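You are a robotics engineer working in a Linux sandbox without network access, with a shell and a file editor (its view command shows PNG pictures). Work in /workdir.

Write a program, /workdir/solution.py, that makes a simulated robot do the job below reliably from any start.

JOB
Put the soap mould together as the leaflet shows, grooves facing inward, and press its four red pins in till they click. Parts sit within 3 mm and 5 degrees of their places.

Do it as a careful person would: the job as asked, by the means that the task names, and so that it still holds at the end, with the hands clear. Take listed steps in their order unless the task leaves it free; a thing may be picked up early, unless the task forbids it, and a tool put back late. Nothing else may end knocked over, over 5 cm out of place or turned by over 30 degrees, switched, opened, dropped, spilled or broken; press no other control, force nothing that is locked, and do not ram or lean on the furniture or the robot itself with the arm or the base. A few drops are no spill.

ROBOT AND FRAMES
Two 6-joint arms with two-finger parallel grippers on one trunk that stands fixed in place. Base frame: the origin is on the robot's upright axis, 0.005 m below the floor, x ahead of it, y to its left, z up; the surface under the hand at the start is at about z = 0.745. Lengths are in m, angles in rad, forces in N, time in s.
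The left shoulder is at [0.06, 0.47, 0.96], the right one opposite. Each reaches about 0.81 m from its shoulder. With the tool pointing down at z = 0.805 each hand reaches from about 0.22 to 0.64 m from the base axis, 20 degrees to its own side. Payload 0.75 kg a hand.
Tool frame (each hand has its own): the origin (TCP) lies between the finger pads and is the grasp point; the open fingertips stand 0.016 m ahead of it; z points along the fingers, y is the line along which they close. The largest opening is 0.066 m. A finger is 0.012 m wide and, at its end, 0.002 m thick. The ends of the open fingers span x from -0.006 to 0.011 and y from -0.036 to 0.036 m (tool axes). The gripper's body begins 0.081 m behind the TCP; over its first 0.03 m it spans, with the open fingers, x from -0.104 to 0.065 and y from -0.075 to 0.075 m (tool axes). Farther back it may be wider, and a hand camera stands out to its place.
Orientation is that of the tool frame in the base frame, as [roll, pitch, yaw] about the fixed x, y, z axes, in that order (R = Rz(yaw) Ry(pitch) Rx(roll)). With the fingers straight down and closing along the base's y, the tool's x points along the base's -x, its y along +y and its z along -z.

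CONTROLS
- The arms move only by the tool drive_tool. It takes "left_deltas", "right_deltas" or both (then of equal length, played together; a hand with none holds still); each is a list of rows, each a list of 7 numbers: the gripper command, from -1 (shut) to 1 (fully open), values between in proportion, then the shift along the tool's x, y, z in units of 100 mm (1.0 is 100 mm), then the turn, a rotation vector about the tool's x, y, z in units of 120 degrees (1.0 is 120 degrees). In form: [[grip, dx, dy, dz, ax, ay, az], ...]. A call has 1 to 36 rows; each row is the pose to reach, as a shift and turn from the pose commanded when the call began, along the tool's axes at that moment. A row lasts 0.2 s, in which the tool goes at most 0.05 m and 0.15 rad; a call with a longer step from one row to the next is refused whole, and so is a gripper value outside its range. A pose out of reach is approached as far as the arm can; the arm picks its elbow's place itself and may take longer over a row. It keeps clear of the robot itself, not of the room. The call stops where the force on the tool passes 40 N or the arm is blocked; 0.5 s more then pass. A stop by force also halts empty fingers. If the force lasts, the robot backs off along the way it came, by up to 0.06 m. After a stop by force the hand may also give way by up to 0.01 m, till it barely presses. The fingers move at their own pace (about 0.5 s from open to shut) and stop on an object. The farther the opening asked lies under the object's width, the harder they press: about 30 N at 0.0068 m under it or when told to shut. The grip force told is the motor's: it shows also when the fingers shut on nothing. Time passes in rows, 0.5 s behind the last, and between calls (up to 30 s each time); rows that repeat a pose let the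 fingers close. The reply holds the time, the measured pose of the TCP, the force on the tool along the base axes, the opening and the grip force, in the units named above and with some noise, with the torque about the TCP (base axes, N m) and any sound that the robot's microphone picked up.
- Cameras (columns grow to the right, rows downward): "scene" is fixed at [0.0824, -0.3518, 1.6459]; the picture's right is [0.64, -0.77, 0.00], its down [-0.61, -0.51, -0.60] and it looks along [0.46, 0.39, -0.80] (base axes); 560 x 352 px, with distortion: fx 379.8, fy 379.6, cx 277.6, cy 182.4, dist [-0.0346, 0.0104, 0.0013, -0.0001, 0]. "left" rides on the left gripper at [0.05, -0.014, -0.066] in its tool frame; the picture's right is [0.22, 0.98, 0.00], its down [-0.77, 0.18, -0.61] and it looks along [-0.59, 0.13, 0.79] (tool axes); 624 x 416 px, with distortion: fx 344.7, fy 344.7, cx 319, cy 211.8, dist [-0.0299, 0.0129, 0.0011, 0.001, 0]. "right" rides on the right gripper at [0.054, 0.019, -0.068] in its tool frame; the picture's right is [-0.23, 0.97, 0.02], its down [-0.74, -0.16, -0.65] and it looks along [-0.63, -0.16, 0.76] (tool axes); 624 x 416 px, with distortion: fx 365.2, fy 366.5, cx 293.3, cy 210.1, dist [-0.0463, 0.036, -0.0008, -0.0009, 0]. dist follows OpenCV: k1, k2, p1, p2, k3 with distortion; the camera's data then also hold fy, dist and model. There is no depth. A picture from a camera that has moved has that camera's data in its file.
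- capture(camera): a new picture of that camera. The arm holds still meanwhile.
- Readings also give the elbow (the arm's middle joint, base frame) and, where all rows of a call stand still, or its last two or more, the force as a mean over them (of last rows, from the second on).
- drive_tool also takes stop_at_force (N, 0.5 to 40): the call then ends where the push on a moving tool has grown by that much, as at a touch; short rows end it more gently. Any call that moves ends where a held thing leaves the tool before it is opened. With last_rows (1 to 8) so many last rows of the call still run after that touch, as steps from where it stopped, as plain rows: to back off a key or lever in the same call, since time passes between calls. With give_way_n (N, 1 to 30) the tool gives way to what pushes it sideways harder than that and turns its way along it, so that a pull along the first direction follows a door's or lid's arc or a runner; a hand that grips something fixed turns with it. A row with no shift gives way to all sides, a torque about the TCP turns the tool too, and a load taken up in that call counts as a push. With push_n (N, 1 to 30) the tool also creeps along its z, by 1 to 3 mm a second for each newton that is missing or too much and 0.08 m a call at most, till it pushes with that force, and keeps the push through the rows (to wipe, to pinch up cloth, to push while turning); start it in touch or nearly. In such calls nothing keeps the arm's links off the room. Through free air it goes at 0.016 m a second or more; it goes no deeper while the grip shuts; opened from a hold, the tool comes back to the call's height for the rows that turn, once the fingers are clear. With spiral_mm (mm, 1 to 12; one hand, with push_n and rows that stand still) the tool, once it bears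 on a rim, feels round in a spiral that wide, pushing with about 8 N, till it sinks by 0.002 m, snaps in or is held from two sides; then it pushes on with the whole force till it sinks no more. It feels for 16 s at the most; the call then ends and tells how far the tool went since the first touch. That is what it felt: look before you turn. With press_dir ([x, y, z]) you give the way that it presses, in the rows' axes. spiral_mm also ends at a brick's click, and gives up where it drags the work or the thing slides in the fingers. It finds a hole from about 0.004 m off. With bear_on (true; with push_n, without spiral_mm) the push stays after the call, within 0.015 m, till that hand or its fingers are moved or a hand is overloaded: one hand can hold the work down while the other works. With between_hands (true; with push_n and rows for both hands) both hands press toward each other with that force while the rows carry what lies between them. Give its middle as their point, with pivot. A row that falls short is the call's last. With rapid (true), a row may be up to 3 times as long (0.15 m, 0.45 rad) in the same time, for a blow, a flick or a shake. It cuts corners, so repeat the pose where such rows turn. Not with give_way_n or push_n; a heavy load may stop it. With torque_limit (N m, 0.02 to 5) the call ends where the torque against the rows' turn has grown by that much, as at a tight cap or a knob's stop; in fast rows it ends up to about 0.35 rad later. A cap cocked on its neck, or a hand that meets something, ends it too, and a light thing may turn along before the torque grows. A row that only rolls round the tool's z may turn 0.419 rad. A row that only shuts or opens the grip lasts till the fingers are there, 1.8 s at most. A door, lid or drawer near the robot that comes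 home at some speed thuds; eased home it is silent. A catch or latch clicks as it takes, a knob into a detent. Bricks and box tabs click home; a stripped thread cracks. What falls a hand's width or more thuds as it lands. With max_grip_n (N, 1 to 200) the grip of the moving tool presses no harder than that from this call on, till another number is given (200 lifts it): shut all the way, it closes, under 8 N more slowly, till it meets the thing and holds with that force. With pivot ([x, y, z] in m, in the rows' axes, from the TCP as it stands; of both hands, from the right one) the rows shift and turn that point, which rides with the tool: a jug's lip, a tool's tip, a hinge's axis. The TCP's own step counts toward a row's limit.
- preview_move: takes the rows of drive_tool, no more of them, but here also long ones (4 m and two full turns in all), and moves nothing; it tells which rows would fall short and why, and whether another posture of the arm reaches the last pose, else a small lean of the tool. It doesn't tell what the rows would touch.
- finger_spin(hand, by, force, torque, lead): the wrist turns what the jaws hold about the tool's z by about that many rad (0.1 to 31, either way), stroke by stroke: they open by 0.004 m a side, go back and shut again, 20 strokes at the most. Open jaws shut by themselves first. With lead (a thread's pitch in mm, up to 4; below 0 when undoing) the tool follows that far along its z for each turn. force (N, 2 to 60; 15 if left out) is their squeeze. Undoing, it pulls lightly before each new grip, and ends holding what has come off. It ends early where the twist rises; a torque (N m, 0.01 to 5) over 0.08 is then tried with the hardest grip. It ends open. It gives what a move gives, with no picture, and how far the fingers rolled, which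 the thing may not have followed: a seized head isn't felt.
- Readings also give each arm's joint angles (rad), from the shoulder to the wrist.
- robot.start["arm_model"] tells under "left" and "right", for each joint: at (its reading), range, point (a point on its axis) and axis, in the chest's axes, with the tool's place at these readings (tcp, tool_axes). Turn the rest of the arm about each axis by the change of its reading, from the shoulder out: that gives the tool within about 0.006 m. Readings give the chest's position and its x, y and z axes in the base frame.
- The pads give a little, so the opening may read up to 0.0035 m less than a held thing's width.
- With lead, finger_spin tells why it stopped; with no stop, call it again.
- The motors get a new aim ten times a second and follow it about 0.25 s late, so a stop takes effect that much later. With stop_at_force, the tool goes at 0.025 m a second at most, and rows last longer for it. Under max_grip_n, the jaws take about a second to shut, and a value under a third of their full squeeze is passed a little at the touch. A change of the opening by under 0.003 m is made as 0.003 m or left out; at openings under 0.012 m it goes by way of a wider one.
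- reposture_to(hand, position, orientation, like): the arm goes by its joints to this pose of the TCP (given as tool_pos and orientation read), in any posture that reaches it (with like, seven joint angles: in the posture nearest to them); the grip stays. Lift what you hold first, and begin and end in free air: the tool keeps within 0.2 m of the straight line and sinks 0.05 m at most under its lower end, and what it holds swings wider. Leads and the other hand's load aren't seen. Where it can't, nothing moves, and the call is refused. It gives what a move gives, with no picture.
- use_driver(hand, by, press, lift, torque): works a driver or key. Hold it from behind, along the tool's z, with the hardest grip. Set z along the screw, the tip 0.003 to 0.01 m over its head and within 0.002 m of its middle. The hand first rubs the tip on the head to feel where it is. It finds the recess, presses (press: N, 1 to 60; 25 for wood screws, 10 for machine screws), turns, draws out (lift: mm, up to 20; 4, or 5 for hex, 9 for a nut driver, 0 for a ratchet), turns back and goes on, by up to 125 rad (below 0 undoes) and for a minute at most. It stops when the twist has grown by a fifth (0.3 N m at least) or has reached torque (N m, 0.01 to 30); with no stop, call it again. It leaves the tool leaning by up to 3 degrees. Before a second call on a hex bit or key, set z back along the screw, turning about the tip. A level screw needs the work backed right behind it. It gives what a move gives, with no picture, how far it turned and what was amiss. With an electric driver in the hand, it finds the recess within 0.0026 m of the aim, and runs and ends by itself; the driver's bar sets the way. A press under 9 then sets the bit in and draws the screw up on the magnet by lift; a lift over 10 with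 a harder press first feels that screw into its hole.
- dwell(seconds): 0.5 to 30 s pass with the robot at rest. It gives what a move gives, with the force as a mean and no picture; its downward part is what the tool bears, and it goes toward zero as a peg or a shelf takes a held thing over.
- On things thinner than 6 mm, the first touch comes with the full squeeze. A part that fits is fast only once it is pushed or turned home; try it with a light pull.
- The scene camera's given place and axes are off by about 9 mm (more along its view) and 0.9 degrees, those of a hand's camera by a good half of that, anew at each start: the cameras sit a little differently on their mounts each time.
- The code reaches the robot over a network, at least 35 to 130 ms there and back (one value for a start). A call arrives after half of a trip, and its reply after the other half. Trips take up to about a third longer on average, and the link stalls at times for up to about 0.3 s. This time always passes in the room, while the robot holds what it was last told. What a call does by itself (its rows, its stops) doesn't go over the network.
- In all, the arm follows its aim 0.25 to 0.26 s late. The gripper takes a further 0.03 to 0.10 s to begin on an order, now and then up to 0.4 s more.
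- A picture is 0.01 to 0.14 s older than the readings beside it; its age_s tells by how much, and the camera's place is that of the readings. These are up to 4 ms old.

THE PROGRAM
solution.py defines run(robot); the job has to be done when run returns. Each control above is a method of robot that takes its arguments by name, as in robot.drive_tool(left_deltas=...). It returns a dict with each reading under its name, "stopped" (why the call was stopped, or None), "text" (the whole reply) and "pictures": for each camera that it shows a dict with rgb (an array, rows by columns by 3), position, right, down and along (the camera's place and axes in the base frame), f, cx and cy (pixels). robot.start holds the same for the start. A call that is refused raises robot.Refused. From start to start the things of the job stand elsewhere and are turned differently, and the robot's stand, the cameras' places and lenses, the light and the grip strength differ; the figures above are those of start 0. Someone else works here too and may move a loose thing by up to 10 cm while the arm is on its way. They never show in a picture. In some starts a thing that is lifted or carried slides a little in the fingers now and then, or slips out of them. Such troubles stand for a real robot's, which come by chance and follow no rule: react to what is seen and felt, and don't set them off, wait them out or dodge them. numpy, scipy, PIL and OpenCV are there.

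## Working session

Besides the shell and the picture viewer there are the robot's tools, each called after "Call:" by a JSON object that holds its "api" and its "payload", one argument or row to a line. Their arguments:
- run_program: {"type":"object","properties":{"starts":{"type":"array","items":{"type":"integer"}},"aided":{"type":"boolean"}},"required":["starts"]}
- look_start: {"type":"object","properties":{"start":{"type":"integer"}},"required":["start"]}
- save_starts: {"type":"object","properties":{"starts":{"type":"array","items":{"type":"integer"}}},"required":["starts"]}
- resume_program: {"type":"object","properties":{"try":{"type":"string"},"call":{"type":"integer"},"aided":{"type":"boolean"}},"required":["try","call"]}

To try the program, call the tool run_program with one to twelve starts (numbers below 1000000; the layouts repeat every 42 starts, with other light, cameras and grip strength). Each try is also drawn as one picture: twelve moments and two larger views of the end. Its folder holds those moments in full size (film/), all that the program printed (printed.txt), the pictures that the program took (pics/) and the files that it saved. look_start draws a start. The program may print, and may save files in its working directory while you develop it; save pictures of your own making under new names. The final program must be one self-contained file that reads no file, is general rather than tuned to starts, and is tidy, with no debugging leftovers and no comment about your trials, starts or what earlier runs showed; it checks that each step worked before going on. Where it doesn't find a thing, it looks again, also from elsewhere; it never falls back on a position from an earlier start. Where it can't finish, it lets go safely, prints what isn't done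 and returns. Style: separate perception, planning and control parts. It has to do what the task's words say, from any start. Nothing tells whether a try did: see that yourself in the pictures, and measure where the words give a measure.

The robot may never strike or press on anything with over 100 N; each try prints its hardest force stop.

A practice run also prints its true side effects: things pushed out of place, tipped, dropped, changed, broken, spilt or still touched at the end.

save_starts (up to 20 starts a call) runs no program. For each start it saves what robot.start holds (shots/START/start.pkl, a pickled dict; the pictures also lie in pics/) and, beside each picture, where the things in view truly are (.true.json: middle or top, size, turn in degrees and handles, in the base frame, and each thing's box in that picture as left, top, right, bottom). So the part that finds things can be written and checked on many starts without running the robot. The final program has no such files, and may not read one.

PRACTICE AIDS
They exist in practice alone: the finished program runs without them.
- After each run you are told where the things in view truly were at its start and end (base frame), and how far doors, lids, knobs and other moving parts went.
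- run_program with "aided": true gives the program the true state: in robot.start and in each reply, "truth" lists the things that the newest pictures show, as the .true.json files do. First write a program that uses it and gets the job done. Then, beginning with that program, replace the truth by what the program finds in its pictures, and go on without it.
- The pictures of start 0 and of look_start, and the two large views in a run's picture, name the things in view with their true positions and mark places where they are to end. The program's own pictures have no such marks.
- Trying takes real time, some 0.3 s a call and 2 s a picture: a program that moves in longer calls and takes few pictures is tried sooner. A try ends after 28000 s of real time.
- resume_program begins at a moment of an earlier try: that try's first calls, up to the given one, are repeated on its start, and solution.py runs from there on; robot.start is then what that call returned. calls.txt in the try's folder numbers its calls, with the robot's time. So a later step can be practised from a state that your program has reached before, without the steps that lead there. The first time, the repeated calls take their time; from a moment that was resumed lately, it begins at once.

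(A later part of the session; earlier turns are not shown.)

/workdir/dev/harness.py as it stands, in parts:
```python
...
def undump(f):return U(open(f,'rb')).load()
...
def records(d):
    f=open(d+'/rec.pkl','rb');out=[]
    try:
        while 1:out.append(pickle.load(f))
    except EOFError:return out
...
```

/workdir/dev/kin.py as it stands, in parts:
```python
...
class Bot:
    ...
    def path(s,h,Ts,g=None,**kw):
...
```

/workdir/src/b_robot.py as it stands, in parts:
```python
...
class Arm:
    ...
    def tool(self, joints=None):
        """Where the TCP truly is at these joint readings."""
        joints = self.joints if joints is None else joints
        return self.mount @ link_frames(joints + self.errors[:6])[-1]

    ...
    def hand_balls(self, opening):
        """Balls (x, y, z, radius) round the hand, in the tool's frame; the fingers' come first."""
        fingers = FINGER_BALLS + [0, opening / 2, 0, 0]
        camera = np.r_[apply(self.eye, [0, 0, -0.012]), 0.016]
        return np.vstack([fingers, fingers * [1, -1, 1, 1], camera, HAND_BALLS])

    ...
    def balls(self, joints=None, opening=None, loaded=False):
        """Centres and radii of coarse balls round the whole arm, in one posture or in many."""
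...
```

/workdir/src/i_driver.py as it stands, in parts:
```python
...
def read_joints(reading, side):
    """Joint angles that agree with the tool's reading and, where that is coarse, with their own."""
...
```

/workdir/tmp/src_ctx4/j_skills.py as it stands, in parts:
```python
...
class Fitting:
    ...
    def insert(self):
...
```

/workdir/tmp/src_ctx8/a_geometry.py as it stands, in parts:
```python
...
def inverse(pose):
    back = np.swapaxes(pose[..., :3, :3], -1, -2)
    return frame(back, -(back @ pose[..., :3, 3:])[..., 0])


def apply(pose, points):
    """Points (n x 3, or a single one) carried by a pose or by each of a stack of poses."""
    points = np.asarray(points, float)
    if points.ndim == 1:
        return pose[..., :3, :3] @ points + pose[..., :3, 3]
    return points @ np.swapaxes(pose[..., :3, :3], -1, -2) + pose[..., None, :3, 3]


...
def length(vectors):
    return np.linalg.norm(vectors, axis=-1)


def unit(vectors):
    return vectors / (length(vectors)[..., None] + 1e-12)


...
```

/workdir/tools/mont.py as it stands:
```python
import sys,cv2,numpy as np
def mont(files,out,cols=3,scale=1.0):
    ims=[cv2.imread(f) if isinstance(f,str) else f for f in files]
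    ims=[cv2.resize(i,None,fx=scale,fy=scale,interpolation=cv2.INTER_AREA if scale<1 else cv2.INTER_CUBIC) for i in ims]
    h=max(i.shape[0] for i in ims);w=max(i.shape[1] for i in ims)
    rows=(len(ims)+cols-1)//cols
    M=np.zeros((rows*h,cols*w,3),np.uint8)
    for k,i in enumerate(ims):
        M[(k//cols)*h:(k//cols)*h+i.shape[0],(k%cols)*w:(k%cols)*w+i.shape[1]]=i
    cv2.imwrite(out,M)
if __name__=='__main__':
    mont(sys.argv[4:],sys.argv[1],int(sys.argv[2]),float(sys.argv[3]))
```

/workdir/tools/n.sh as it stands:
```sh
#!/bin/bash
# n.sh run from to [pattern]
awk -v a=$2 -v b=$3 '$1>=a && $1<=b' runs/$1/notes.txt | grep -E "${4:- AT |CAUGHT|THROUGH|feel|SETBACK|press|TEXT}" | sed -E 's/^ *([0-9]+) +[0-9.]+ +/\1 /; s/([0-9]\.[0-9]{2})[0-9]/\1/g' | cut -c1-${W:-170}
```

```bash
cd /workdir && cat dev/harness.py | head -120; cat dev/show.py
```

```text
import numpy as np,cv2,pickle,os,sys,time,json,glob,traceback,io
G=None;LOG=None;STATE={'call':0,'time':0,'truth':None}
def fmt(x):
    if isinstance(x,(float,np.floating)):return f'{x:.3f}'
    if isinstance(x,np.ndarray):return '['+' '.join(f'{v:.1f}' for v in x.ravel())+']'
    return str(x)
def note(*a):
    s=f"{STATE['call']:4d} {STATE['time']:6.1f} "+' '.join(fmt(x) for x in a)
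    if LOG:LOG.write(s+'\n');LOG.flush()
    else:print(s)
def draw(view,parts,scene=None,zoom=1,mask=False):
    im=cv2.resize(view.rgb[:,:,::-1],None,fx=zoom,fy=zoom,interpolation=cv2.INTER_CUBIC).copy()
    for t in G['trace_all']([view],parts,scene or parts,3):
        w=t.match(1.)[1]
        for p,a,b in zip(t.origin,w,t.weight):
            if b>0:cv2.circle(im,(int((p[0]+.5)*zoom*16-8),int((p[1]+.5)*zoom*16-8)),14,(0,255,0) if a>.3*b else(255,0,255),-1,16,4)
    if mask:cv2.drawContours(im,[c*zoom for c in cv2.findContours(view.hidden,cv2.RETR_LIST,1)[0]],-1,(0,255,255))
    return im
class P(pickle.Pickler):
    def persistent_id(s,o):
        if isinstance(o,Recorder):return 'robot'
        if isinstance(o,type) and o.__module__==G['__name__'] and G.get(o.__name__) is o:return o.__name__
class U(pickle.Unpickler):
    def persistent_load(s,n):return STATE.get('robot') if n=='robot' else G[n]
def dump(o,f):
    with open(f,'wb') as h:P(h).dump(o)
def undump(f):return U(open(f,'rb')).load()
def checkpoint(job,name):
    if LOG:note('CHECKPOINT',name);dump(job,f"ck_{STATE['call']:04d}_{name.replace(' ','_')}.pkl")
def keep(name,*o):
    if LOG:dump(o,f"k_{STATE['call']:04d}_{name.replace(' ','_')}.pkl")
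class Recorder:
    def __init__(s,robot):s.robot=robot;s.start=robot.start;s.Refused=robot.Refused;s.f=open('rec.pkl','wb');s.put('start',{},robot.start)
    def put(s,n,kw,r):
        r=dict(r);r['pictures']={c:{k:v for k,v in p.items() if k!='rgb'} for c,p in r.get('pictures',{}).items()}
        pickle.dump((STATE['call'],n,kw,r),s.f);s.f.flush()
    def __getattr__(s,n):
        def call(**kw):
            try:r=getattr(s.robot,n)(**kw)
            except Exception as e:note('REFUSED',e);raise
            STATE['call']+=1;STATE['time']=r.get('time',STATE['time']);STATE['truth']=r.get('truth');s.put(n,kw,r)
            if n!='capture':
                ex=[l for l in r['text'].split('\n') if not l.startswith(('time','left_','right_','chest')) and 'joints allow' not in l and 'so far' not in l]
                if ex or r['stopped']:note('TEXT',r['stopped'],ex)
            return r
        return call
def main(robot,g,run,resume=None,action=None):
    global G,LOG
    G=g;LOG=open('notes.txt','w');t=time.process_time();t0=time.time()
    if resume:STATE['call']=int(os.path.basename(resume).split('_')[1])
    R=STATE['robot']=Recorder(robot)
    try:
        if resume:
            note('RESUME',resume);job=undump(resume)
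            if action:exec(compile(open(action).read(),action,'exec'),G);G['act'](job)
            else:job.work()
        elif action:exec(compile(open(action).read(),action,'exec'),G);G['act'](G['Job'](R))
        else:run(R)
    except Exception:note('CRASH',traceback.format_exc());print(traceback.format_exc()[-600:])
    finally:note('END cpu',time.process_time()-t,'real',time.time()-t0)
def records(d):
    f=open(d+'/rec.pkl','rb');out=[]
    try:
        while 1:out.append(pickle.load(f))
    except EOFError:return out
def gdesc(part,g):
    P=g.poses;tip=P[:3,3]+.016*P[:3,2]
    if part.kind=='pin':return f"h{tip[2]*1e3:.0f} a{np.degrees(np.arccos(-P[2,2])):.0f}{'u' if P[2,0]>0 else 'd'}"
    return f"x{tip[0]*1e3:.0f} z{tip[2]*1e3:.0f} t{np.degrees(np.arctan2(-P[0,2],-P[2,2])):.0f}{'u' if P[2,0]>0 else 'd'}"+(' flat' if abs(P[2,1])>.5 else '')
def rdesc(s):return f"{s.cost:.1f} {s.part.kind} {s.action} {s.arm.side[0].upper()} "+(str(s.target) if s.action=='fit' else fmt(s.target[:3,3]*1e3) if s.action=='put down' else gdesc(s.part,s.target))+(' at '+fmt(s.part.middle[:2]*1e3) if s.action=='pick' else '')
"""show.py run call... [raw] : draws kept views"""
from load import *
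d=sys.argv[1];ims=[]
zoom=int(os.environ.get('Z',1))
for c in sys.argv[2:]:
    if not c.isdigit():continue
    f=glob.glob(f'{d}/k_{int(c):04d}_*')[0];views,part,parts=undump(f)[:3]
    for v in views:
        im=draw(v,[] if 'raw' in sys.argv else parts if 'all' in sys.argv else [part],parts,zoom)
        if zoom>1:
            u,w=(v.project(part.middle)[0]*zoom).astype(int);u=np.clip(u-312,0,im.shape[1]-624);w=np.clip(w-208,0,im.shape[0]-416);im=im[w:w+416,u:u+624]
        ims.append(im)
mont(ims,'/workdir/tmp/a.png',2,1.0)
```

```bash
cd /workdir && W=190 tools/n.sh 028_start3 846 1000 "ROUTE|settle|SETBACK|TEXT|PLACED|grip|CAUGHT|THROUGH|seated"
```

```text
846 seated long divider 0 [35.7 32.0 13.2 13.7 9.2]
846 PLACED long divider 0 True [1.0 1.4 0.7 1.0 0.4 1.3 0.9 0.4 1.0]
846 ROUTE 6.4 long divider pick R x-28 z16 t-15d at [565.8 -200.0]
851 settle [0.8 1.1 -0.6 -5.2 -0.6 -0.4] -0.50
852 settle [-1.0 1.0 -0.1 -5.2 0.2 -3.1] -0.49
853 settle [-1.3 0.3 0.5 -5.1 -10.1 -3.7] 0.63
854 grip 1.80 3.03 27.50
855 ROUTE 5.8 long divider hand over R x14 z16 t35u
864 settle [5.8 6.4 2.4 -14.7 -2.2 13.0] 1.75
865 settle [5.7 6.4 2.2 -15.4 -2.7 12.9] 1.01
866 settle [4.4 7.0 1.6 -20.0 -0.5 25.9] 2.07
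867 settle [3.7 7.5 1.7 -22.5 -0.5 28.2] 2.66
868 SETBACK the left hand fell short
872 seated pin 1 [57.5 53.3 53.1 20.5 19.3 8.2 2.5 3.0]
872 PLACED pin 1 True [0.3 0.8 -0.7 0.7 1.0 -0.7]
872 seated pin 3 [60.7 56.5 55.5 42.1 17.4 14.6 3.5 5.2]
872 PLACED pin 3 True [-0.3 -0.0 1.9 -0.9 0.2 1.9]
872 seated pin 2 [55.2 51.2 49.0 45.6 40.3 16.1 17.8 18.5]
872 PLACED pin 2 True [-0.2 -0.4 -0.1 -0.6 -0.4 -0.1]
872 seated pin 0 [70.5 66.5 65.1 45.9 40.8 31.4 22.1 16.1]
872 PLACED pin 0 True [-0.1 0.0 0.9 -0.4 0.5 0.9]
872 seated long divider 0 [43.0 39.2 12.4 16.3 2.9]
872 PLACED long divider 0 True [1.0 1.6 0.7 1.0 0.8 1.0 0.9 0.6 0.8]
872 seated long wall 1 [76.2 72.4 71.8 71.8 71.5]
872 PLACED long wall 1 True [-0.3 0.0 0.4 -0.3 0.0 0.1 -0.2 -0.2 0.3]
872 seated short wall 0 [76.0 72.1 16.0 63.0 70.9 17.9 7.7 9.0 15.6 65.4 12.2 17.6 65.5 71.9 17.9 62.0 72.1]
872 PLACED short wall 0 True [-0.2 -0.4 1.0 -0.2 -0.6 0.9 -0.2 -0.2 1.0]
872 seated long wall 0 [62.8 59.3 59.7 57.7 58.8]
872 PLACED long wall 0 True [0.3 1.3 0.2 0.3 1.2 0.4 0.2 -0.2 0.3]
872 seated short wall 1 [77.2 73.5 41.2 66.2 73.4 43.2 27.1 47.5 43.8 63.0 40.5 55.8 62.5 72.8 40.7 65.7 72.8]
872 PLACED short wall 1 True [-0.5 0.5 1.6 -0.5 0.5 1.8 -0.6 -0.2 1.7]
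872 seated long divider 1 [8.2 4.2 0.4 3.6 0.5]
872 ROUTE 7.0 long divider hand over R x14 z16 t35u
881 settle [2.6 7.1 3.8 -8.6 -4.2 15.1] 0.25
882 settle [0.8 8.3 2.3 -18.3 -6.8 27.7] 2.00
883 settle [0.7 8.4 2.2 -19.4 -6.7 28.8] 2.50
884 settle [0.5 9.0 2.0 -20.6 -6.3 30.9] 2.15
885 SETBACK the left hand fell short
889 seated pin 1 [57.3 54.0 50.7 11.8 8.6 4.0 3.6 4.8]
889 PLACED pin 1 True [0.4 0.9 -0.4 0.9 1.4 -0.4]
889 seated pin 3 [62.3 56.5 57.7 11.9 7.5 7.3 0.2 -0.9]
889 PLACED pin 3 True [0.2 -0.5 0.9 0.1 -0.4 0.9]
889 seated pin 2 [67.2 62.6 65.4 40.1 10.3 8.8 7.0 2.4]
889 PLACED pin 2 True [-0.2 -0.3 1.0 -0.4 -0.1 1.0]
889 seated pin 0 [61.0 56.9 59.3 13.3 12.2 1.7 2.1 0.6]
889 PLACED pin 0 True [-0.1 0.2 0.3 -0.2 0.8 0.3]
889 seated long divider 0 [39.8 34.6 16.6 18.5 10.1]
889 PLACED long divider 0 True [1.2 2.0 0.2 1.2 0.9 1.2 1.1 1.0 0.7]
889 seated long wall 1 [72.5 68.4 68.6 68.3 68.5]
889 PLACED long wall 1 True [-0.2 -0.2 0.8 -0.2 -0.1 1.0 -0.2 -0.2 0.9]
889 seated short wall 0 [77.2 73.5 15.0 64.5 72.5 7.6 1.9 9.5 7.4 66.3 8.2 14.0 66.6 72.7 11.7 60.4 73.6]
889 PLACED short wall 0 True [-0.5 -0.7 1.0 -0.5 -0.5 1.0 -0.5 -0.3 1.0]
889 seated long wall 0 [80.2 76.9 76.7 76.8 76.9]
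889 PLACED long wall 0 True [0.0 0.3 0.5 0.0 0.0 0.3 0.1 -0.1 0.4]
889 seated short wall 1 [64.5 64.3 29.8 51.0 64.7 32.3 24.3 23.9 34.2 54.3 22.7 44.2 54.4 62.2 29.5 50.5 64.3]
889 PLACED short wall 1 True [-0.1 -0.1 0.4 -0.1 -0.0 0.6 -0.1 -0.5 0.5]
889 seated long divider 1 [3.6 -0.4 -1.3 1.9 1.8]
889 ROUTE 10.7 long divider hand over R x28 z16 t27u
898 settle [7.5 10.5 -0.0 -6.6 5.3 28.0] 3.56
899 settle [7.7 9.2 2.0 4.6 19.3 21.4] 2.78
900 settle [6.8 10.6 1.2 1.3 16.3 21.3] 4.00
901 settle [5.8 12.0 0.3 -2.5 12.7 21.9] 4.87
902 SETBACK the left hand fell short
906 seated pin 1 [59.2 55.7 59.5 58.5 6.8 3.7 -0.5 0.8]
906 PLACED pin 1 False [-1.3 -0.6 2.9 -1.4 -0.5 2.9]
906 seated pin 3 [70.7 66.2 65.1 17.3 17.5 11.2 5.0 5.3]
906 PLACED pin 3 True [0.2 -0.2 1.4 -0.1 -0.1 1.4]
906 seated pin 2 [60.2 56.3 56.6 36.8 32.9 30.7 24.1 17.9]
906 PLACED pin 2 True [-0.2 -0.0 1.9 -0.7 -0.3 1.8]
906 seated pin 0 [62.6 57.7 56.3 50.9 49.5 15.8 11.0 0.0]
906 PLACED pin 0 True [-0.1 0.5 -0.1 -0.2 1.1 -0.1]
906 seated long divider 0 [39.1 33.1 5.0 12.0 3.6]
906 PLACED long divider 0 True [1.3 1.5 0.6 1.3 0.8 1.8 1.1 0.5 1.2]
906 seated long wall 1 [76.4 72.3 72.4 72.4 72.3]
906 PLACED long wall 1 True [-0.3 0.8 0.5 -0.3 0.8 1.0 -0.3 -0.2 0.7]
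906 seated short wall 0 [74.6 70.4 13.1 67.4 70.7 13.2 5.4 8.3 13.6 64.6 10.8 19.3 59.2 70.2 13.9 65.8 70.1]
906 PLACED short wall 0 True [-0.3 -0.5 1.1 -0.3 -1.0 0.7 -0.3 -0.2 0.9]
906 seated long wall 0 [75.6 71.7 70.3 69.8 69.7]
906 PLACED long wall 0 True [-0.0 -0.0 0.2 -0.0 0.1 0.5 -0.1 -0.1 0.3]
906 seated short wall 1 [66.6 61.9 36.1 54.3 61.6 38.6 30.8 32.0 38.5 49.6 32.3 43.8 48.1 62.0 35.8 54.0 61.9]
906 PLACED short wall 1 True [-0.3 0.9 0.5 -0.3 0.7 1.3 -0.5 -0.4 0.9]
920 seated pin 1 [67.6 62.7 63.2 11.0 10.5 3.2 1.1 3.0]
920 PLACED pin 1 True [0.3 -0.0 0.5 0.7 0.3 0.5]
920 ROUTE 6.5 long divider pick R x0 z16 t-27d at [660.0 -420.0]
925 settle [-0.5 -1.6 -2.2 3.8 -1.1 -0.5] -0.57
926 settle [-3.9 -1.2 -1.4 12.7 -13.5 -2.5] -1.24
927 settle [0.3 0.9 1.5 11.3 -11.7 -2.4] 0.77
928 settle [2.2 4.2 1.4 -9.5 7.0 -1.3] 0.30
929 settle [0.3 0.1 -0.8 -6.2 2.2 1.6] -1.58
930 grip 1.80 3.03 26.30
931 ROUTE 7.0 long divider hand over R x42 z16 t41u
940 settle [-3.4 -2.7 -3.4 10.9 -3.2 -5.0] -0.37
941 settle [0.8 -2.4 -2.2 25.1 -3.5 -2.0] 0.08
942 settle [-0.3 -0.2 -0.8 25.3 -3.2 -8.9] -0.52
943 settle [0.4 1.6 -0.2 -2.2 4.1 2.4] -0.46
944 settle [0.1 -0.4 -0.6 6.9 1.2 3.0] -1.00
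945 grip 1.80 3.03 27.50
947 ROUTE 0.9 long divider fit L 1
955 settle [1.9 0.0 -3.0 3.3 -6.6 1.1] 1.38
956 settle [1.0 1.4 1.5 1.0 -3.5 0.3] 0.41
980 THROUGH long divider 1 37.90 [0.0 0.0] attempt 0
997 seated long divider 1 [32.9 23.0 5.6 6.5 2.1]
997 PLACED long divider 1 False [0.9 3.5 -3.2 0.9 2.5 -2.9 0.8 3.6 -3.1]
997 SETBACK the long divider does not sit in its place
```

```bash
cd /workdir && export OPENBLAS_NUM_THREADS=1 && cat dev/load.py && cat > tmp/t.py <<'EOF'
import sys;sys.path.insert(0,'dev')
from load import *
R=records('runs/028_start3')
for c,n,kw,r in R:
    if 861<=c<=869 and n!='capture':
        print(c,[l for l in r['text'].split('\n') if not l.startswith(('time','left_','right_','chest'))], np.round(r['left_ft_force'],1), np.round(r['right_ft_force'],1), r['left_tool_pos'], r['right_tool_pos'], r['left_joint angles'])
EOF
python tmp/t.py; ls runs/028_start3 | grep hold; python dev/show.py runs/028_start3 863
```

```text
import sys,pickle,glob,time,os;sys.path[:0]=['/workdir/dev','/workdir/tools']
from mont import mont
for _f in sorted(glob.glob('/workdir/src/[a-z]_*.py')):exec(compile(open(_f).read(),_f,'exec'))
np.set_printoptions(linewidth=200,suppress=True,precision=2)
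import harness
from harness import note,draw,checkpoint,keep,undump,dump,records
harness.G=globals()
NAMES={'long mould wall':'long wall','short mould wall':'short wall','long divider':'long divider','short divider':'short divider','locking pin':'pin','pin block':'block','divider holder':'holder','mould base':'base','soap mould leaflet':'leaflet'}
SHAPES["guard"]=Shape().add_solid((1000,200,260),"white")
def truth_of(d,upto=1e9):
    T={}
    for c,n,kw,r in records(d):
        if c>upto:break
        for t in r.get('truth') or []:
            if not any(k[0]==t['name'] and length(np.subtract(k[1],t['centre']))<.004 for k in T):T[(t['name'],tuple(t['centre']))]=t
    return list(T.values())
def true_parts(d,base):
    T=truth_of(d);b=[t for t in T if t['name']=='mould base'][0]
    f=lambda t:shift(*t['centre'][:2],t['foot_top_z'][0])@turn('z',t['yaw']*DEG)
    M=base.pose@inverse(f(b));out=[]
    for t in T:
        p=Part(NAMES[t['name']],M@f(t),base.scale);p.t=t;p.c=apply(M,t['centre']);out.append(p)
    return out
def surveys():
    for f in sorted(glob.glob('/workdir/runs/0*_*/ck_*survey.pkl')):
        j=undump(f)
        if len(j.cal)>10:yield os.path.dirname(f),j
class Friction:pass
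Part.checked=False
def plan_pic(j,views,area=None,step=0.001,parts=None):
    b=j.bench;area=WORKSPACE if area is None else area
    top=TopView(b.table+0.015,step,area);im=np.uint8(top.blend(views,lambda v:v.rgb.astype(np.float32)))[:,:,::-1].copy()
    for p in parts or b.parts:
        for box in (p.shape.boxes if p.kind=='pin' else [(p.shape.low,p.shape.high)]):
            c=apply(p.pose,grid(*zip(*box))*p.scale)[:,:2]
            cv2.polylines(im,[cv2.convexHull(np.int32((c-area[0])/step))],True,(255,0,255))
    return np.ascontiguousarray(im.swapaxes(0,1)[::-1,::-1])
Bench.setbacks=0;Bench.dice=np.random.default_rng(0)
def quiet():globals()['note']=lambda *a:0
Bench.fence=np.array([0.2,-0.98,0]),0.62
Arm.failures=0
861 ["left joints allow a turn about the tool's z of: [4.538, -1.396]"] [-4.1  3.1 -1.6] [ 4.8  4.4 -2.7] [0.3382, 0.0585, 1.0367] [0.3804, -0.1087, 0.9231] [0.838, 0.204, 0.0, 1.477, 0.4, 1.086, 1.618]
862 ["left joints allow a turn about the tool's z of: [5.236, -0.873]"] [-7.5  8.7 -2. ] [ 3.4  3.8 -1.3] [0.3807, -0.0124, 0.9768] [0.3804, -0.1087, 0.9231] [0.836, 0.482, 0.0, 1.304, 0.562, 0.929, 2.161]
864 ["left joints allow a turn about the tool's z of: [5.236, -0.873]"] [-6.8 10.5  0.3] [ 4.4  3.6 -1.2] [0.3916, -0.0233, 0.9473] [0.3817, -0.1106, 0.9231] [0.843, 0.555, 0.0, 1.278, 0.553, 0.873, 2.178]
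865 ["left joints allow a turn about the tool's z of: [5.236, -0.873]"] [-6.1  9.7 -0.1] [ 4.1  2.6 -2.1] [0.3916, -0.0235, 0.9472] [0.3817, -0.1106, 0.9231] [0.843, 0.555, 0.0, 1.278, 0.553, 0.871, 2.178]
866 ["left joints allow a turn about the tool's z of: [5.236, -0.873]"] [-6.2 14.2 -0.6] [ 4.4  1.7 -1.1] [0.3921, -0.0249, 0.9474] [0.3826, -0.1111, 0.9233] [0.846, 0.559, 0.0, 1.269, 0.545, 0.871, 2.201]
867 ["left joints allow a turn about the tool's z of: [5.236, -0.873]"] [-7.2 14.1 -0.4] [ 4.3  0.5 -1.3] [0.3925, -0.0254, 0.9479] [0.383, -0.1113, 0.9238] [0.848, 0.559, 0.0, 1.267, 0.541, 0.871, 2.206]
868 ["left joints allow a turn about the tool's z of: [5.061, -0.873]"] [ 7.1 -7.6  0.6] [ 4.6  4.9 -0.4] [0.3841, 0.0683, 0.9953] [0.3803, -0.1091, 0.9238] [0.712, 0.278, 0.0, 1.559, 0.609, 0.939, 2.047]
869 ["left joints allow a turn about the tool's z of: [4.712, -1.222]"] [-14.1   4.9  -1.1] [ 4.8  5.1 -2.2] [0.5596, 0.1257, 0.9603] [0.3802, -0.109, 0.9238] [0.375, 0.787, 0.0, 0.878, 0.787, 1.312, 1.778]
k_0329_hold.pkl
k_0727_hold.pkl
k_0863_hold.pkl
k_0880_hold.pkl
k_0897_hold.pkl
k_0939_hold.pkl
```

View /workdir/tmp/a.png

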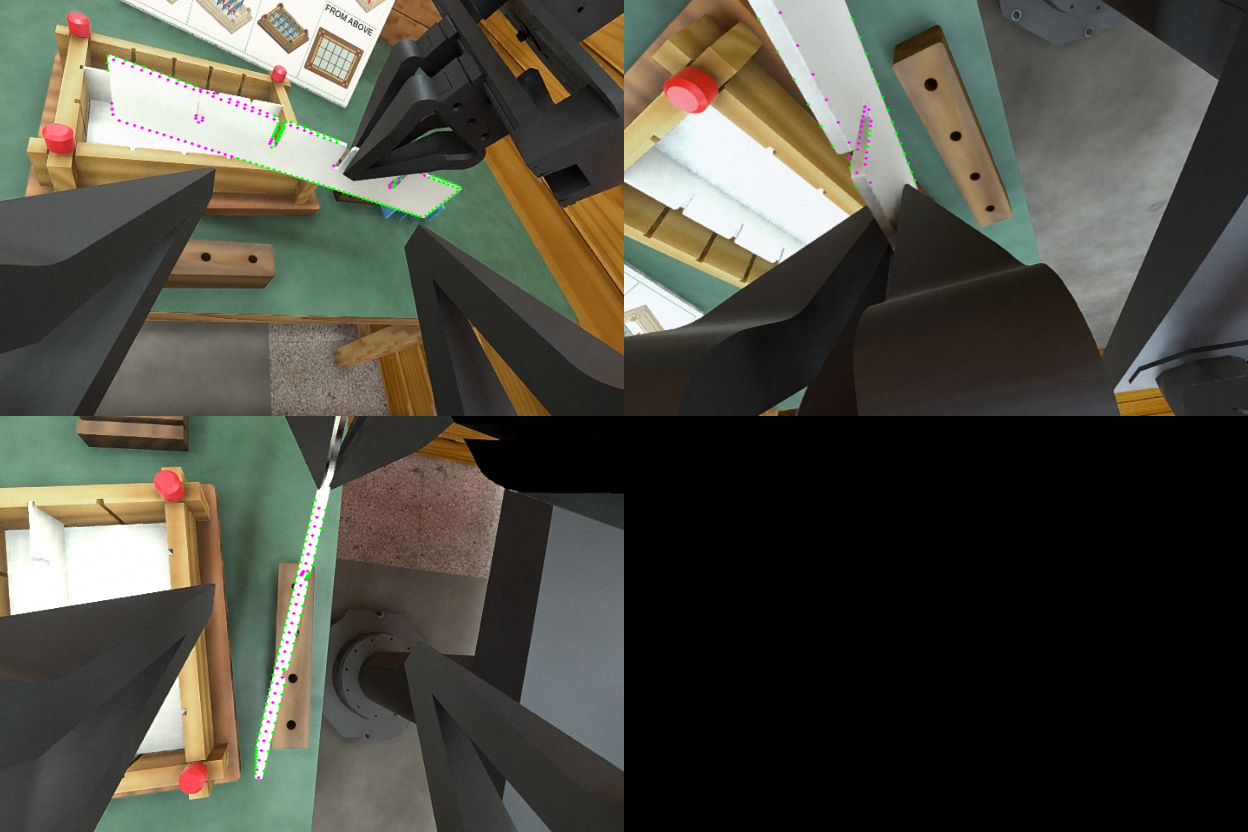

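```bash
cd /workdir && export OPENBLAS_NUM_THREADS=1 && cat > tmp/t.py <<'EOF'
import sys;sys.path.insert(0,'dev')
from load import *
d='runs/028_start3'
R=records(d)
j=undump(d+'/ck_0855_step9.pkl');L,Rr=j.bench.arms
for c,n,kw,r in R:
    if (862<=c<=868 or 880<=c<=885 or 897<=c<=902 or 939<=c<=945) and n!='capture':
        for a in (L,Rr):a.joints=read_joints(r,a.side);a.opening=r[a.side+'_opening']
        (a,ar),(b,br)=L.balls(),Rr.balls(loaded=True)
        g=length(a[:,None]-b)-ar[:,None]-br
        o=np.dstack(np.unravel_index(np.argsort(g.ravel())[:3],g.shape))[0]
        print(c,[(i,k,round(g[i,k]*1e3,1)) for i,k in o], (apply(inverse(L.tool()),a[o[0,0]])*1e3).round(),(apply(inverse(Rr.tool()),b[o[0,1]])*1e3).round(), 'dir in L',(L.tool()[:3,:3].T@unit(b[o[0,1]]-a[o[0,0]])).round(2),'in R',(Rr.tool()[:3,:3].T@unit(-b[o[0,1]]+a[o[0,0]])).round(2))
print(L.hand_balls(0.02)*1e3)
EOF
python tmp/t.py; ls runs/028_start3/film
```

```text
862 [(np.int64(12), np.int64(29), np.float64(-13.5)), (np.int64(12), np.int64(30), np.float64(-0.9)), (np.int64(12), np.int64(31), np.float64(6.8))] [ 57. -18. -75.] [-103.  -11. -112.] dir in L [0.41 0.18 0.89] in R [-0.95 -0.19 -0.26]
864 [(np.int64(12), np.int64(29), np.float64(-8.8)), (np.int64(0), np.int64(80), np.float64(1.5)), (np.int64(0), np.int64(84), np.float64(6.2))] [ 57. -18. -75.] [-103.  -11. -112.] dir in L [ 0.71  0.49 -0.5 ] in R [-0.09 -0.49  0.87]
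865 [(np.int64(12), np.int64(29), np.float64(-8.8)), (np.int64(0), np.int64(80), np.float64(1.4)), (np.int64(0), np.int64(84), np.float64(6.3))] [ 57. -18. -75.] [-103.  -11. -112.] dir in L [ 0.71  0.49 -0.51] in R [-0.08 -0.49  0.87]
866 [(np.int64(12), np.int64(29), np.float64(-9.0)), (np.int64(0), np.int64(80), np.float64(1.6)), (np.int64(12), np.int64(31), np.float64(6.1))] [ 57. -18. -75.] [-103.  -11. -112.] dir in L [ 0.68  0.5  -0.53] in R [-0.05 -0.49  0.87]
867 [(np.int64(12), np.int64(29), np.float64(-9.1)), (np.int64(0), np.int64(80), np.float64(1.6)), (np.int64(12), np.int64(31), np.float64(6.0))] [ 57. -18. -75.] [-103.  -11. -112.] dir in L [ 0.68  0.49 -0.54] in R [-0.05 -0.48  0.87]
868 [(np.int64(6), np.int64(100), np.float64(52.6)), (np.int64(0), np.int64(100), np.float64(52.7)), (np.int64(0), np.int64(96), np.float64(59.3))] [  0. -11.  10.] [-138.   -1.   32.] dir in L [-0.18  0.17  0.97] in R [-0.62 -0.16 -0.77]
881 [(np.int64(12), np.int64(29), np.float64(-11.3)), (np.int64(0), np.int64(80), np.float64(4.7)), (np.int64(12), np.int64(30), np.float64(4.8))] [ 57. -18. -75.] [-103.  -11. -112.] dir in L [ 0.74  0.51 -0.45] in R [-0.14 -0.5   0.85]
882 [(np.int64(12), np.int64(29), np.float64(-11.5)), (np.int64(0), np.int64(80), np.float64(4.5)), (np.int64(12), np.int64(30), np.float64(4.6))] [ 57. -18. -75.] [-103.  -11. -112.] dir in L [ 0.72  0.51 -0.48] in R [-0.11 -0.5   0.86]
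883 [(np.int64(12), np.int64(29), np.float64(-11.6)), (np.int64(0), np.int64(80), np.float64(4.4)), (np.int64(12), np.int64(31), np.float64(4.6))] [ 57. -18. -75.] [-103.  -11. -112.] dir in L [ 0.71  0.51 -0.48] in R [-0.11 -0.5   0.86]
884 [(np.int64(12), np.int64(29), np.float64(-11.4)), (np.int64(0), np.int64(80), np.float64(4.3)), (np.int64(12), np.int64(30), np.float64(4.7))] [ 57. -18. -75.] [-103.  -11. -112.] dir in L [ 0.72  0.51 -0.47] in R [-0.12 -0.5   0.86]
885 [(np.int64(6), np.int64(100), np.float64(53.4)), (np.int64(0), np.int64(100), np.float64(54.7)), (np.int64(7), np.int64(100), np.float64(60.4))] [  0. -11.  10.] [-138.   -1.   32.] dir in L [-0.16  0.1   0.98] in R [-0.65 -0.09 -0.75]
898 [(np.int64(12), np.int64(29), np.float64(-8.9)), (np.int64(0), np.int64(84), np.float64(4.4)), (np.int64(6), np.int64(84), np.float64(6.2))] [ 57. -18. -75.] [-103.  -11. -112.] dir in L [ 0.65  0.48 -0.59] in R [-0.12 -0.45  0.88]
899 [(np.int64(12), np.int64(29), np.float64(-9.3)), (np.int64(0), np.int64(84), np.float64(5.3)), (np.int64(6), np.int64(84), np.float64(5.6))] [ 57. -18. -75.] [-103.  -11. -112.] dir in L [ 0.63  0.47 -0.62] in R [-0.08 -0.44  0.89]
900 [(np.int64(12), np.int64(29), np.float64(-9.0)), (np.int64(0), np.int64(84), np.float64(4.9)), (np.int64(6), np.int64(84), np.float64(5.5))] [ 57. -18. -75.] [-103.  -11. -112.] dir in L [ 0.63  0.47 -0.63] in R [-0.08 -0.44  0.89]
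901 [(np.int64(12), np.int64(29), np.float64(-8.6)), (np.int64(0), np.int64(84), np.float64(4.3)), (np.int64(6), np.int64(84), np.float64(5.6))] [ 57. -18. -75.] [-103.  -11. -112.] dir in L [ 0.63  0.47 -0.62] in R [-0.08 -0.45  0.89]
902 [(np.int64(0), np.int64(100), np.float64(49.7)), (np.int64(6), np.int64(100), np.float64(53.0)), (np.int64(1), np.int64(100), np.float64(56.2))] [-0. 10. 10.] [-138.   -1.   32.] dir in L [ 0.31 -0.01  0.95] in R [-0.86  0.01 -0.51]
940 [(np.int64(7), np.int64(80), np.float64(-3.1)), (np.int64(8), np.int64(84), np.float64(-2.4)), (np.int64(7), np.int64(84), np.float64(0.1))] [  0. -13.  -1.] [-72.  -1.  15.] dir in L [0.09 0.9  0.42] in R [-0.41 -0.91 -0.06]
941 [(np.int64(8), np.int64(84), np.float64(-2.7)), (np.int64(7), np.int64(84), np.float64(-1.8)), (np.int64(8), np.int64(88), np.float64(-1.2))] [  0. -16. -15.] [-86.  -1.  18.] dir in L [-0.18  0.82  0.54] in R [-0.42 -0.84 -0.35]
942 [(np.int64(7), np.int64(84), np.float64(-0.1)), (np.int64(8), np.int64(84), np.float64(0.1)), (np.int64(1), np.int64(84), np.float64(0.7))] [  0. -13.  -1.] [-86.  -1.  18.] dir in L [-0.29  0.91 -0.3 ] in R [ 0.41 -0.9  -0.15]
943 [(np.int64(2), np.int64(79), np.float64(-3.0)), (np.int64(8), np.int64(79), np.float64(-1.3)), (np.int64(2), np.int64(80), np.float64(-0.9))] [  0.  16. -15.] [-70.  -1.  26.] dir in L [-0.29 -0.95 -0.11] in R [ 0.21  0.95 -0.24]
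944 [(np.int64(8), np.int64(79), np.float64(-2.8)), (np.int64(2), np.int64(79), np.float64(-1.3)), (np.int64(8), np.int64(75), np.float64(-0.9))] [  0. -16. -15.] [-70.  -1.  26.] dir in L [-0.3   0.94 -0.13] in R [ 0.24 -0.94 -0.22]
945 [(np.int64(8), np.int64(79), np.float64(-9.0)), (np.int64(2), np.int64(79), np.float64(-8.9)), (np.int64(8), np.int64(75), np.float64(-6.3))] [  0.  -8. -15.] [-70.  -1.  26.] dir in L [-0.53  0.82 -0.21] in R [ 0.4  -0.82 -0.4 ]
[[   0.     12.     10.      8.  ]
 [   0.     14.     -1.     12.  ]
 [   0.     17.    -15.     17.  ]
 [ -10.     21.    -34.     18.  ]
 [  10.     21.    -34.     18.  ]
 [   0.     24.    -58.     26.  ]
 [   0.    -12.     10.      8.  ]
 [   0.    -14.     -1.     12.  ]
 [   0.    -17.    -15.     17.  ]
 [ -10.    -21.    -34.     18.  ]
 [  10.    -21.    -34.     18.  ]
 [   0.    -24.    -58.     26.  ]
 [  56.97  -18.34  -74.59   16.  ]
 [ -14.    -62.    -85.     19.  ]
 [ -14.    -37.    -85.     19.  ]
 [ -14.    -12.    -85.     19.  ]
 [ -14.     12.    -85.     19.  ]
 [ -14.     37.    -85.     19.  ]
 [ -14.     62.    -85.     19.  ]
 [  12.    -62.    -85.     19.  ]
 [  12.    -37.    -85.     19.  ]
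 [  12.    -12.    -85.     19.  ]
 [  12.     12.    -85.     19.  ]
 [  12.     37.    -85.     19.  ]
 [  12.     62.    -85.     19.  ]
 [ -14.      0.   -116.     32.  ]
 [   0.      0.   -155.     42.  ]
 [   0.      0.   -200.     40.  ]
 [ -55.      0.   -125.     18.  ]
 [-103.    -11.   -112.     17.  ]
 [-103.     11.   -112.     17.  ]
 [ -82.    -11.   -121.     17.  ]
 [ -82.     11.   -121.     17.  ]]
00_0s.png
01_28s.png
02_68s.png
03_137s.png
04_214s.png
05_305s.png
06_421s.png
07_583s.png
08_759s.png
09_938s.png
10_1104s.png
11_1236s.png
```

```bash
cd /workdir && W=190 tools/n.sh 028_start13 800 1100 "ROUTE| AT |SETBACK|TEXT|PLACED long div|CAUGHT|THROUGH|seated long div|STOCK|costs"; echo; W=190 tools/n.sh 028_start17 580 800 "ROUTE| AT |SETBACK|TEXT|PLACED long div|CAUGHT|THROUGH|seated long div|STOCK"
```

```text
800 AT 39.25 [3.1 4.8 42.6 2.7 4.5 43.5] push -0.24 BLIND
804 AT 39.25 [0.9 -0.6 24.3 0.5 0.7 28.5] push 0.10 
811 AT 39.25 [-0.6 -0.5 5.6 -1.1 -1.1 11.4] push -1.05 
820 AT 39.25 [0.5 -0.1 -3.3 0.1 0.6 2.4] push -3.05 
827 AT 39.25 [1.6 -0.6 -11.5 1.1 -0.4 -5.0] push -3.05 
827 THROUGH long divider 0 37.90 [0.0 0.0] attempt 0
843 seated long divider 0 [29.9 26.0 5.0 7.9 11.2]
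843 PLACED long divider 0 True [2.4 -0.0 1.8 2.4 0.8 1.1 2.5 0.4 1.4]
843 costs [1.6]
843 ROUTE 1.6 long divider pick R x56 z17 t15u at [458.9 -264.2]
853 costs [0.2]
853 ROUTE 0.2 long divider fit R 1
858 AT 39.25 [1.7 3.2 44.6 1.3 6.1 44.0] push -0.56 
862 AT 39.25 [0.8 1.8 21.5 0.4 0.9 27.6] push 0.46 
869 AT 39.25 [0.2 -0.2 3.6 -0.2 -0.9 10.9] push 0.33 
873 AT 39.25 [-0.2 0.7 -2.5 -0.7 -0.6 5.5] push -0.54 
879 AT 39.25 [-0.4 1.2 -9.5 -0.9 0.7 -1.9] push -1.52 
879 THROUGH long divider 1 37.90 [0.0 0.0] attempt 0
895 seated long divider 1 [19.3 17.0 2.8 6.5 3.5]
895 SETBACK the long divider does not sit in its place
925 seated long divider 1 [21.7 18.8 3.3 4.9 0.9]
925 seated long divider 0 [24.9 20.4 11.9 9.3 19.5]
925 PLACED long divider 0 True [-1.5 0.6 1.3 -1.5 -0.0 1.0 -1.5 0.3 1.1]
925 seated long divider 1 [22.4 18.4 0.8 4.8 0.8]
925 STOCK 17 ['long divider']
949 seated long divider 0 [27.1 22.9 5.5 10.0 12.0]
949 PLACED long divider 0 True [-1.3 0.5 1.6 -1.3 -0.1 1.4 -1.2 0.4 1.5]
949 seated long divider 1 [22.9 18.9 0.9 3.4 -0.0]
949 STOCK 17 ['long divider']
949 costs []
949 SETBACK there is no way to put in a long divider
979 seated long divider 0 [22.2 18.0 6.9 11.1 15.5]
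979 seated long divider 0 [23.2 19.2 6.9 11.4 15.4]
979 seated long divider 1 [26.3 22.3 5.1 3.4 6.4]
979 STOCK 16 ['long divider']
1003 seated long divider 0 [23.3 19.3 6.3 11.3 15.2]
1003 seated long divider 1 [25.9 21.9 4.5 3.4 6.5]
1003 STOCK 16 ['long divider']
1003 costs []
1003 SETBACK there is no way to put in a long divider
1033 seated long divider 0 [31.6 27.6 6.5 4.3 12.4]
1033 PLACED long divider 0 True [-1.6 0.5 1.8 -1.6 0.3 0.9 -1.4 0.8 1.3]
1033 seated long divider 1 [22.5 18.5 3.7 -0.2 2.8]
1033 STOCK 17 ['long divider']
1057 seated long divider 0 [32.9 29.1 9.6 6.2 11.5]
1057 PLACED long divider 0 True [-1.6 0.4 1.9 -1.6 0.2 0.9 -1.5 0.7 1.4]
1057 seated long divider 1 [33.7 29.7 6.6 0.9 2.2]
1057 PLACED long divider 1 True [-1.8 0.7 1.7 -1.8 0.9 1.1 -1.7 1.0 1.4]
1057 STOCK 18 []
1057 costs [6.4 6.8 5.1 0.9 6.4 6.8 5.2 0.9 6.5 6.8 5.1 0.9 6.4 6.8 5.3 0.9]
1057 ROUTE 0.9 short divider pick R x42 z17 t15u at [475.6 -351.9]
1066 costs [5.8 6.1 12.2 0.3 6.5 6.8 5.1 0.9 6.4 6.8 5.1 0.9 6.5 6.8 5.3 0.9]
1066 ROUTE 0.3 short divider fit R 3
1070 AT 39.25 [0.7 -2.1 41.4 1.2 -4.0 35.6] push 0.87 
1074 AT 39.25 [0.4 1.2 29.6 1.0 2.3 26.2] push -0.42 
1082 AT 39.25 [-0.5 0.2 11.4 -0.0 1.0 6.6] push -3.04 
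1087 AT 39.25 [-0.6 -1.1 1.2 -0.2 -0.1 -2.5] push -0.58 
1098 AT 39.25 [-0.7 -0.5 -3.4 -0.3 -0.2 -8.0] push 0.42 
1098 THROUGH short divider 3 37.90 [0.0 0.0] attempt 0

591 TEXT None ['heard: snap']
594 ROUTE 5.1 long divider pick R x-70 z15 t-15d at [509.5 -206.6]
603 ROUTE 2.7 long divider fit R 0
608 AT 37.46 [3.8 6.1 39.1 3.4 4.9 39.4] push 0.23 
612 AT 37.46 [0.1 2.2 22.6 -0.4 0.9 27.7] push 0.55 
619 AT 37.46 [-0.4 0.8 6.1 -0.8 0.6 11.7] push -0.15 
623 AT 37.46 [0.7 -0.3 -4.4 0.2 -0.6 1.7] push -2.39 
628 AT 37.46 [0.5 0.3 -8.2 0.0 -0.2 -2.1] push 0.71 
628 THROUGH long divider 0 37.90 [0.0 0.0] attempt 0
645 seated long divider 0 [48.9 39.8 20.0 17.1 8.6]
645 PLACED long divider 0 False [-2.0 0.9 1.4 -2.0 -0.1 2.9 -2.2 0.1 2.1]
645 SETBACK the long divider does not sit in its place
675 seated long divider 0 [32.2 28.2 9.5 8.5 8.1]
675 PLACED long divider 0 True [-1.3 1.0 0.8 -1.3 1.0 1.0 -1.4 1.3 0.9]
675 seated long divider 1 [7.3 3.3 3.8 3.6 7.1]
675 STOCK 18 []
675 ROUTE 1.4 long divider pick R x-42 z15 t-15d at [511.7 -238.1]
683 ROUTE 0.1 long divider fit R 1
687 AT 37.46 [1.5 4.4 39.3 1.4 2.3 40.8] push -0.21 
691 AT 37.46 [-2.4 2.6 25.1 -2.5 2.0 29.2] push 0.04 
698 AT 37.46 [-0.3 -0.6 6.0 -0.4 -1.2 9.9] push 0.01 
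710 AT 37.46 [-0.6 0.0 -3.6 -0.7 -1.1 1.0] push 1.28 
716 AT 37.46 [0.0 -0.6 -8.3 -0.2 0.5 -2.6] push 0.63 
716 THROUGH long divider 1 37.90 [0.0 0.0] attempt 0
732 seated long divider 1 [50.7 47.4 28.6 7.3 4.4]
732 PLACED long divider 1 True [-0.8 0.4 1.4 -0.8 1.1 0.9 -0.7 0.8 1.2]
732 ROUTE 1.1 short divider pick R x-42 z15 t-15d at [572.0 -300.9]
740 ROUTE 2.2 short divider fit R 1
745 AT 37.46 [4.9 -2.1 37.4 4.7 -2.3 38.2] push -0.57 
749 AT 37.46 [2.1 0.6 32.3 1.8 0.0 27.8] push -0.50 
756 AT 37.46 [0.8 1.2 18.4 0.5 1.7 13.5] push -0.64 
763 AT 37.46 [1.1 -1.0 4.5 0.7 0.5 -0.9] push -0.17 
763 CAUGHT short divider 1 37.90 [0.0 1.0] [1.0 1.0]
769 AT 37.46 [0.2 0.7 32.1 -0.1 1.4 26.9] push -6.29 
776 AT 37.46 [1.3 -1.2 10.2 1.0 0.3 6.8] push -3.17 
789 AT 37.46 [1.8 -1.9 0.0 1.6 0.6 0.7] push -3.33 
789 CAUGHT short divider 1 37.90 [0.0 1.0] [1.0 1.0]
794 AT 37.46 [1.5 2.7 30.2 1.1 2.7 25.3] push -0.64 
```

```bash
cd /workdir && cat src/f_tracking.py
```

```text
# ==================================================================================================
# Perception: keeping track of the loose parts, the mould and the hands' loads
# ==================================================================================================

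FAINT, POOR, GOOD = 0.24, 0.3, 0.45  # qualities of a fit


def hold_basis(tool, part):
    """Turns twists about the fingertips, along the tool's axes, into twists of a held part."""
    axes, lever = tool[:3, :3], part.pose[:3, 3] - apply(tool, [0, 0, 0.01])
    return np.block([[axes, np.cross(axes.T, lever).T], [np.zeros((3, 3)), axes]])


def hold_spread(tool, part, looseness=1.0):
    """How unsure a held part's pose is: mostly along the pads, and a little by the arm's readings."""
    basis = hold_basis(tool, part) * looseness * [0.003, 0.0005, 0.003, 0.02, 0.06, 0.012]
    return basis @ basis.T + spread(0.3 * MM, 0.0015)


def pad_twists(tool, part, along, deep, pitch):
    """Twists of a part between the pads: all combinations of some steps along x and z and round y."""
    return grid(along, [0], deep, [0], pitch, [0]) @ hold_basis(tool, part).T


def slide_along(views, bench, part, covariance):
    """Moves a bar to where it fits best along its length, which its long edges alone don't tell."""
    pose, finds = part.pose, []
    twists = np.outer(span(0.009, 0.001), np.r_[pose[:3, 0], 0, 0, 0])
    for slide in span(0.045, 0.015):
        part.pose = pose @ shift(slide)
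        finds.append((try_pose(views, [part], bench.parts, covariance, twists) - abs(slide), part.pose))
    part.pose = max(finds, key=lambda find: find[0])[1]
    note("  slide", np.array([q for q, _ in finds]) * 100, length(part.pose[:3, 3] - pose[:3, 3]) / MM)  #DBG


def find_load(views, bench, arm, carried=False):
    """Searches for how the load lies between the fingers, first where it was, then ever more widely."""
    part, tool = arm.load, arm.tool()

    def attempt(x, z, pitch):
        part.pose = tool @ shift(x, 0, z + 0.01) @ turn("y", pitch) @ shift(z=-0.01) @ arm.hold
        twists = pad_twists(tool, part, span(0.007, 0.001), span(0.007, 0.001), span(0.09, 0.01))
        return try_pose(views, [part], bench.parts, hold_spread(tool, part), twists), part.pose

    quality, pose = try_pose(views, [part], bench.parts, hold_spread(tool, part)), part.pose
    first = quality  #DBG
    slips = grid(span(0.024 * carried, 0.012), span(0.012 * carried, 0.012), span(0.48, 0.16))
    for slip in slips[np.argsort(length(slips * [1, 1, 0.06]))]:
        if quality > GOOD and slip[:2 if part.kind == "pin" else 3].any():  # a pin's head fits at any slant
            continue
        found = attempt(*slip)
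        if found[0] > (max(quality, POOR) + 0.06 if slip.any() else quality + 0.04):
            quality, pose = found
    note(" load", first, quality, offset(inverse(tool) @ pose @ inverse(arm.hold), np.eye(4)) * 1e3, arm.opening / MM)  #DBG
    if quality > POOR:
        part.pose = pose
        if carried and part.kind != "pin":
            slide_along(views, bench, part, hold_spread(tool, part))
        arm.hold = inverse(tool) @ part.pose
    part.pose = tool @ arm.hold
    return quality > POOR


def follow(views, bench, parts, reach=0.008):
    """Looks for some resting parts near where they were; leaves them there if the fit is poor."""
    before = parts[0].pose
    twists = sliding_twists(before, span(reach, reach / 6), span(reach, reach / 8), span(6 * reach, reach))
    quality = try_pose(views, parts, bench.parts, part_spread(parts[0]), twists)
    note("  follow", parts[0].kind, len(parts), quality, offset(parts[0].pose, before) * 1e3)  #DBG
    if quality < POOR:
        move_together(parts, before)
    return quality > POOR


def belied(views, bench, parts):
    """Whether some parts should show well in the views, but don't."""
    found, expected = Fit(trace_all(views, parts, bench.parts, 4), None).evidence(width=2.0)
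    return expected > 40 and found < POOR * expected


def track_part(views, bench, part):
    """Fits a loose part and its neighbours anew; tells whether it is still about where it was."""
    others, before = [other for other in bench.loose if other is not part], part.middle
    for holder in others:
        if holder.kind == "holder" and part.gap_to(holder) < -0.002:
            follow(views, bench, [part] + [other for other in others if other.gap_to(holder) < -0.002])
    for other in others:
        if part.gap_to(other) < 0.04:
            follow(views, bench, [other], 0.003)
    found = follow(views, bench, [part])
    if found and part.kind != "pin":
        slide_along(views, bench, part, part_spread(part))
    keep("part", views, part, bench.parts)  #DBG
    return found and length(part.middle - before) < 0.02


def find_seated(views, bench, part, least=FAINT):
    """Tells whether a part is at its seat, and finds how it lies there: maybe some way up, or askew."""
    if part.kind == "pin":
        ways = shift(z=np.arange(0, 0.05, 0.008))
    else:
        first, second = grid(*[[0] + [height * MM for height, _ in GATES[part.kind]]] * 2).T
        ways = shift(z=(first + second) / 2) @ turn("y", (first - second) / part.size[0])
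    twists = grid(span(0.003, 0.001), span(0.003, 0.001), span(0.004, 0.001), [0], [0], [0])
    views, before, finds = closest_views(views, part, 4) or views, part.pose, []
    covariance = flat_spread(1 * MM, 0.01, 2 * MM, 0.015)
    for part.pose in (before, *bench.seat_pose(part.kind, part.seat) @ ways):
        finds.append((try_pose(views, [part], bench.parts, covariance, twists) - 0.04 * bool(finds), part.pose))
    quality, part.pose = max(finds, key=lambda find: find[0])
    note("  seated", part.kind, part.seat, np.array([q for q, _ in finds]) * 100)  #DBG
    if quality < least:
        part.pose = before
        return False
    fit(views, bench.parts, [([part], covariance)], [other for other in bench.mould if other is not part])
    return True


def review_mould(views, bench):
    """Checks the parts in the mould, and looks for any more in the seats whose turn it is."""
    for part in bench.mould[:0:-1]:
        if find_seated(views, bench, part):
            bench.judge(part)
        elif not part.checked or bench.is_free(part) and belied(views, bench, [part]):
            bench.parts.remove(part)
    for kind, index in bench.open_seats:
        part = Part(kind, bench.seat_pose(kind, index), bench.base.scale, index)
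        vacant = all((other.kind, other.seat) != (kind, index) for other in bench.parts)
        if vacant and (kind, index) in bench.due_seats and find_seated(views, bench, part, POOR):
            doubles = [other for other in bench.parts if other.kind == kind and part.gap_to(other) < 0]
            if all(other in bench.loose for other in doubles):
                bench.parts = [other for other in bench.parts if other not in doubles] + [part]
                bench.judge(part)


def find_mould(views, bench):
    """Finds the mould anew, wherever it may have been moved; tells whether that worked."""
    mould, rough, finds = bench.mould, find_base(views, bench.table), []
    for pose in [bench.base.pose] + ([rough.pose] if rough else []):
        move_together(mould, pose)
        twists = sliding_twists(pose, span(0.016, 0.002), span(0.016, 0.002), span(0.07, 0.01))
        finds.append((try_pose(views, mould, bench.parts, flat_spread(0.004, 0.02), twists), bench.base.pose))
    quality, pose = max(finds, key=lambda find: find[0])
    move_together(mould, pose)
    note("mould", quality, pose[:3, 3] / MM, yaw_of(pose) / DEG)  #DBG
    return quality > POOR


def track_mould(views, bench, arm=None):
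    """Fits the mould as a whole, then part by part together with an arm's load."""
    mould, pinned = bench.mould, sum(part.kind == "pin" and part.checked for part in bench.mould) > 1
    before = bench.base.pose  #DBG
    for part in mould[1:]:
        if pinned and part.checked:
            part.pose = bench.seat_pose(part.kind, part.seat)
    if belied(views, bench, mould) and not follow(views, bench, mould):
        raise Setback("the mould is not where it was")
    fit(views, bench.parts, [(mould, flat_spread(0.4 * MM, 0.002))])
    groups = [([arm.load], hold_spread(arm.tool(), arm.load, 0.3))] if arm else []
    for part in mould[1:]:
        if part.checked and not pinned and belied(views, bench, [part]):
            follow(views, bench, [part])
        play = flat_spread(0.15 * MM, 0.0015) if pinned else flat_spread(0.3 * MM, 0.003)
        groups.append(([part], play if part.checked else spread(0.001, 0.01)))
    result = fit(views, bench.parts, groups, [bench.base])
    note("  mould", result.quality(*mould), offset(bench.base.pose, before)[[0, 1, 5]] * 1e3, *[bench.misses(p)[:2, :2] / MM for p in mould if "wall" in p.kind])  #DBG
    if arm:
        arm.hold = inverse(arm.tool()) @ arm.load.pose
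    return result
```

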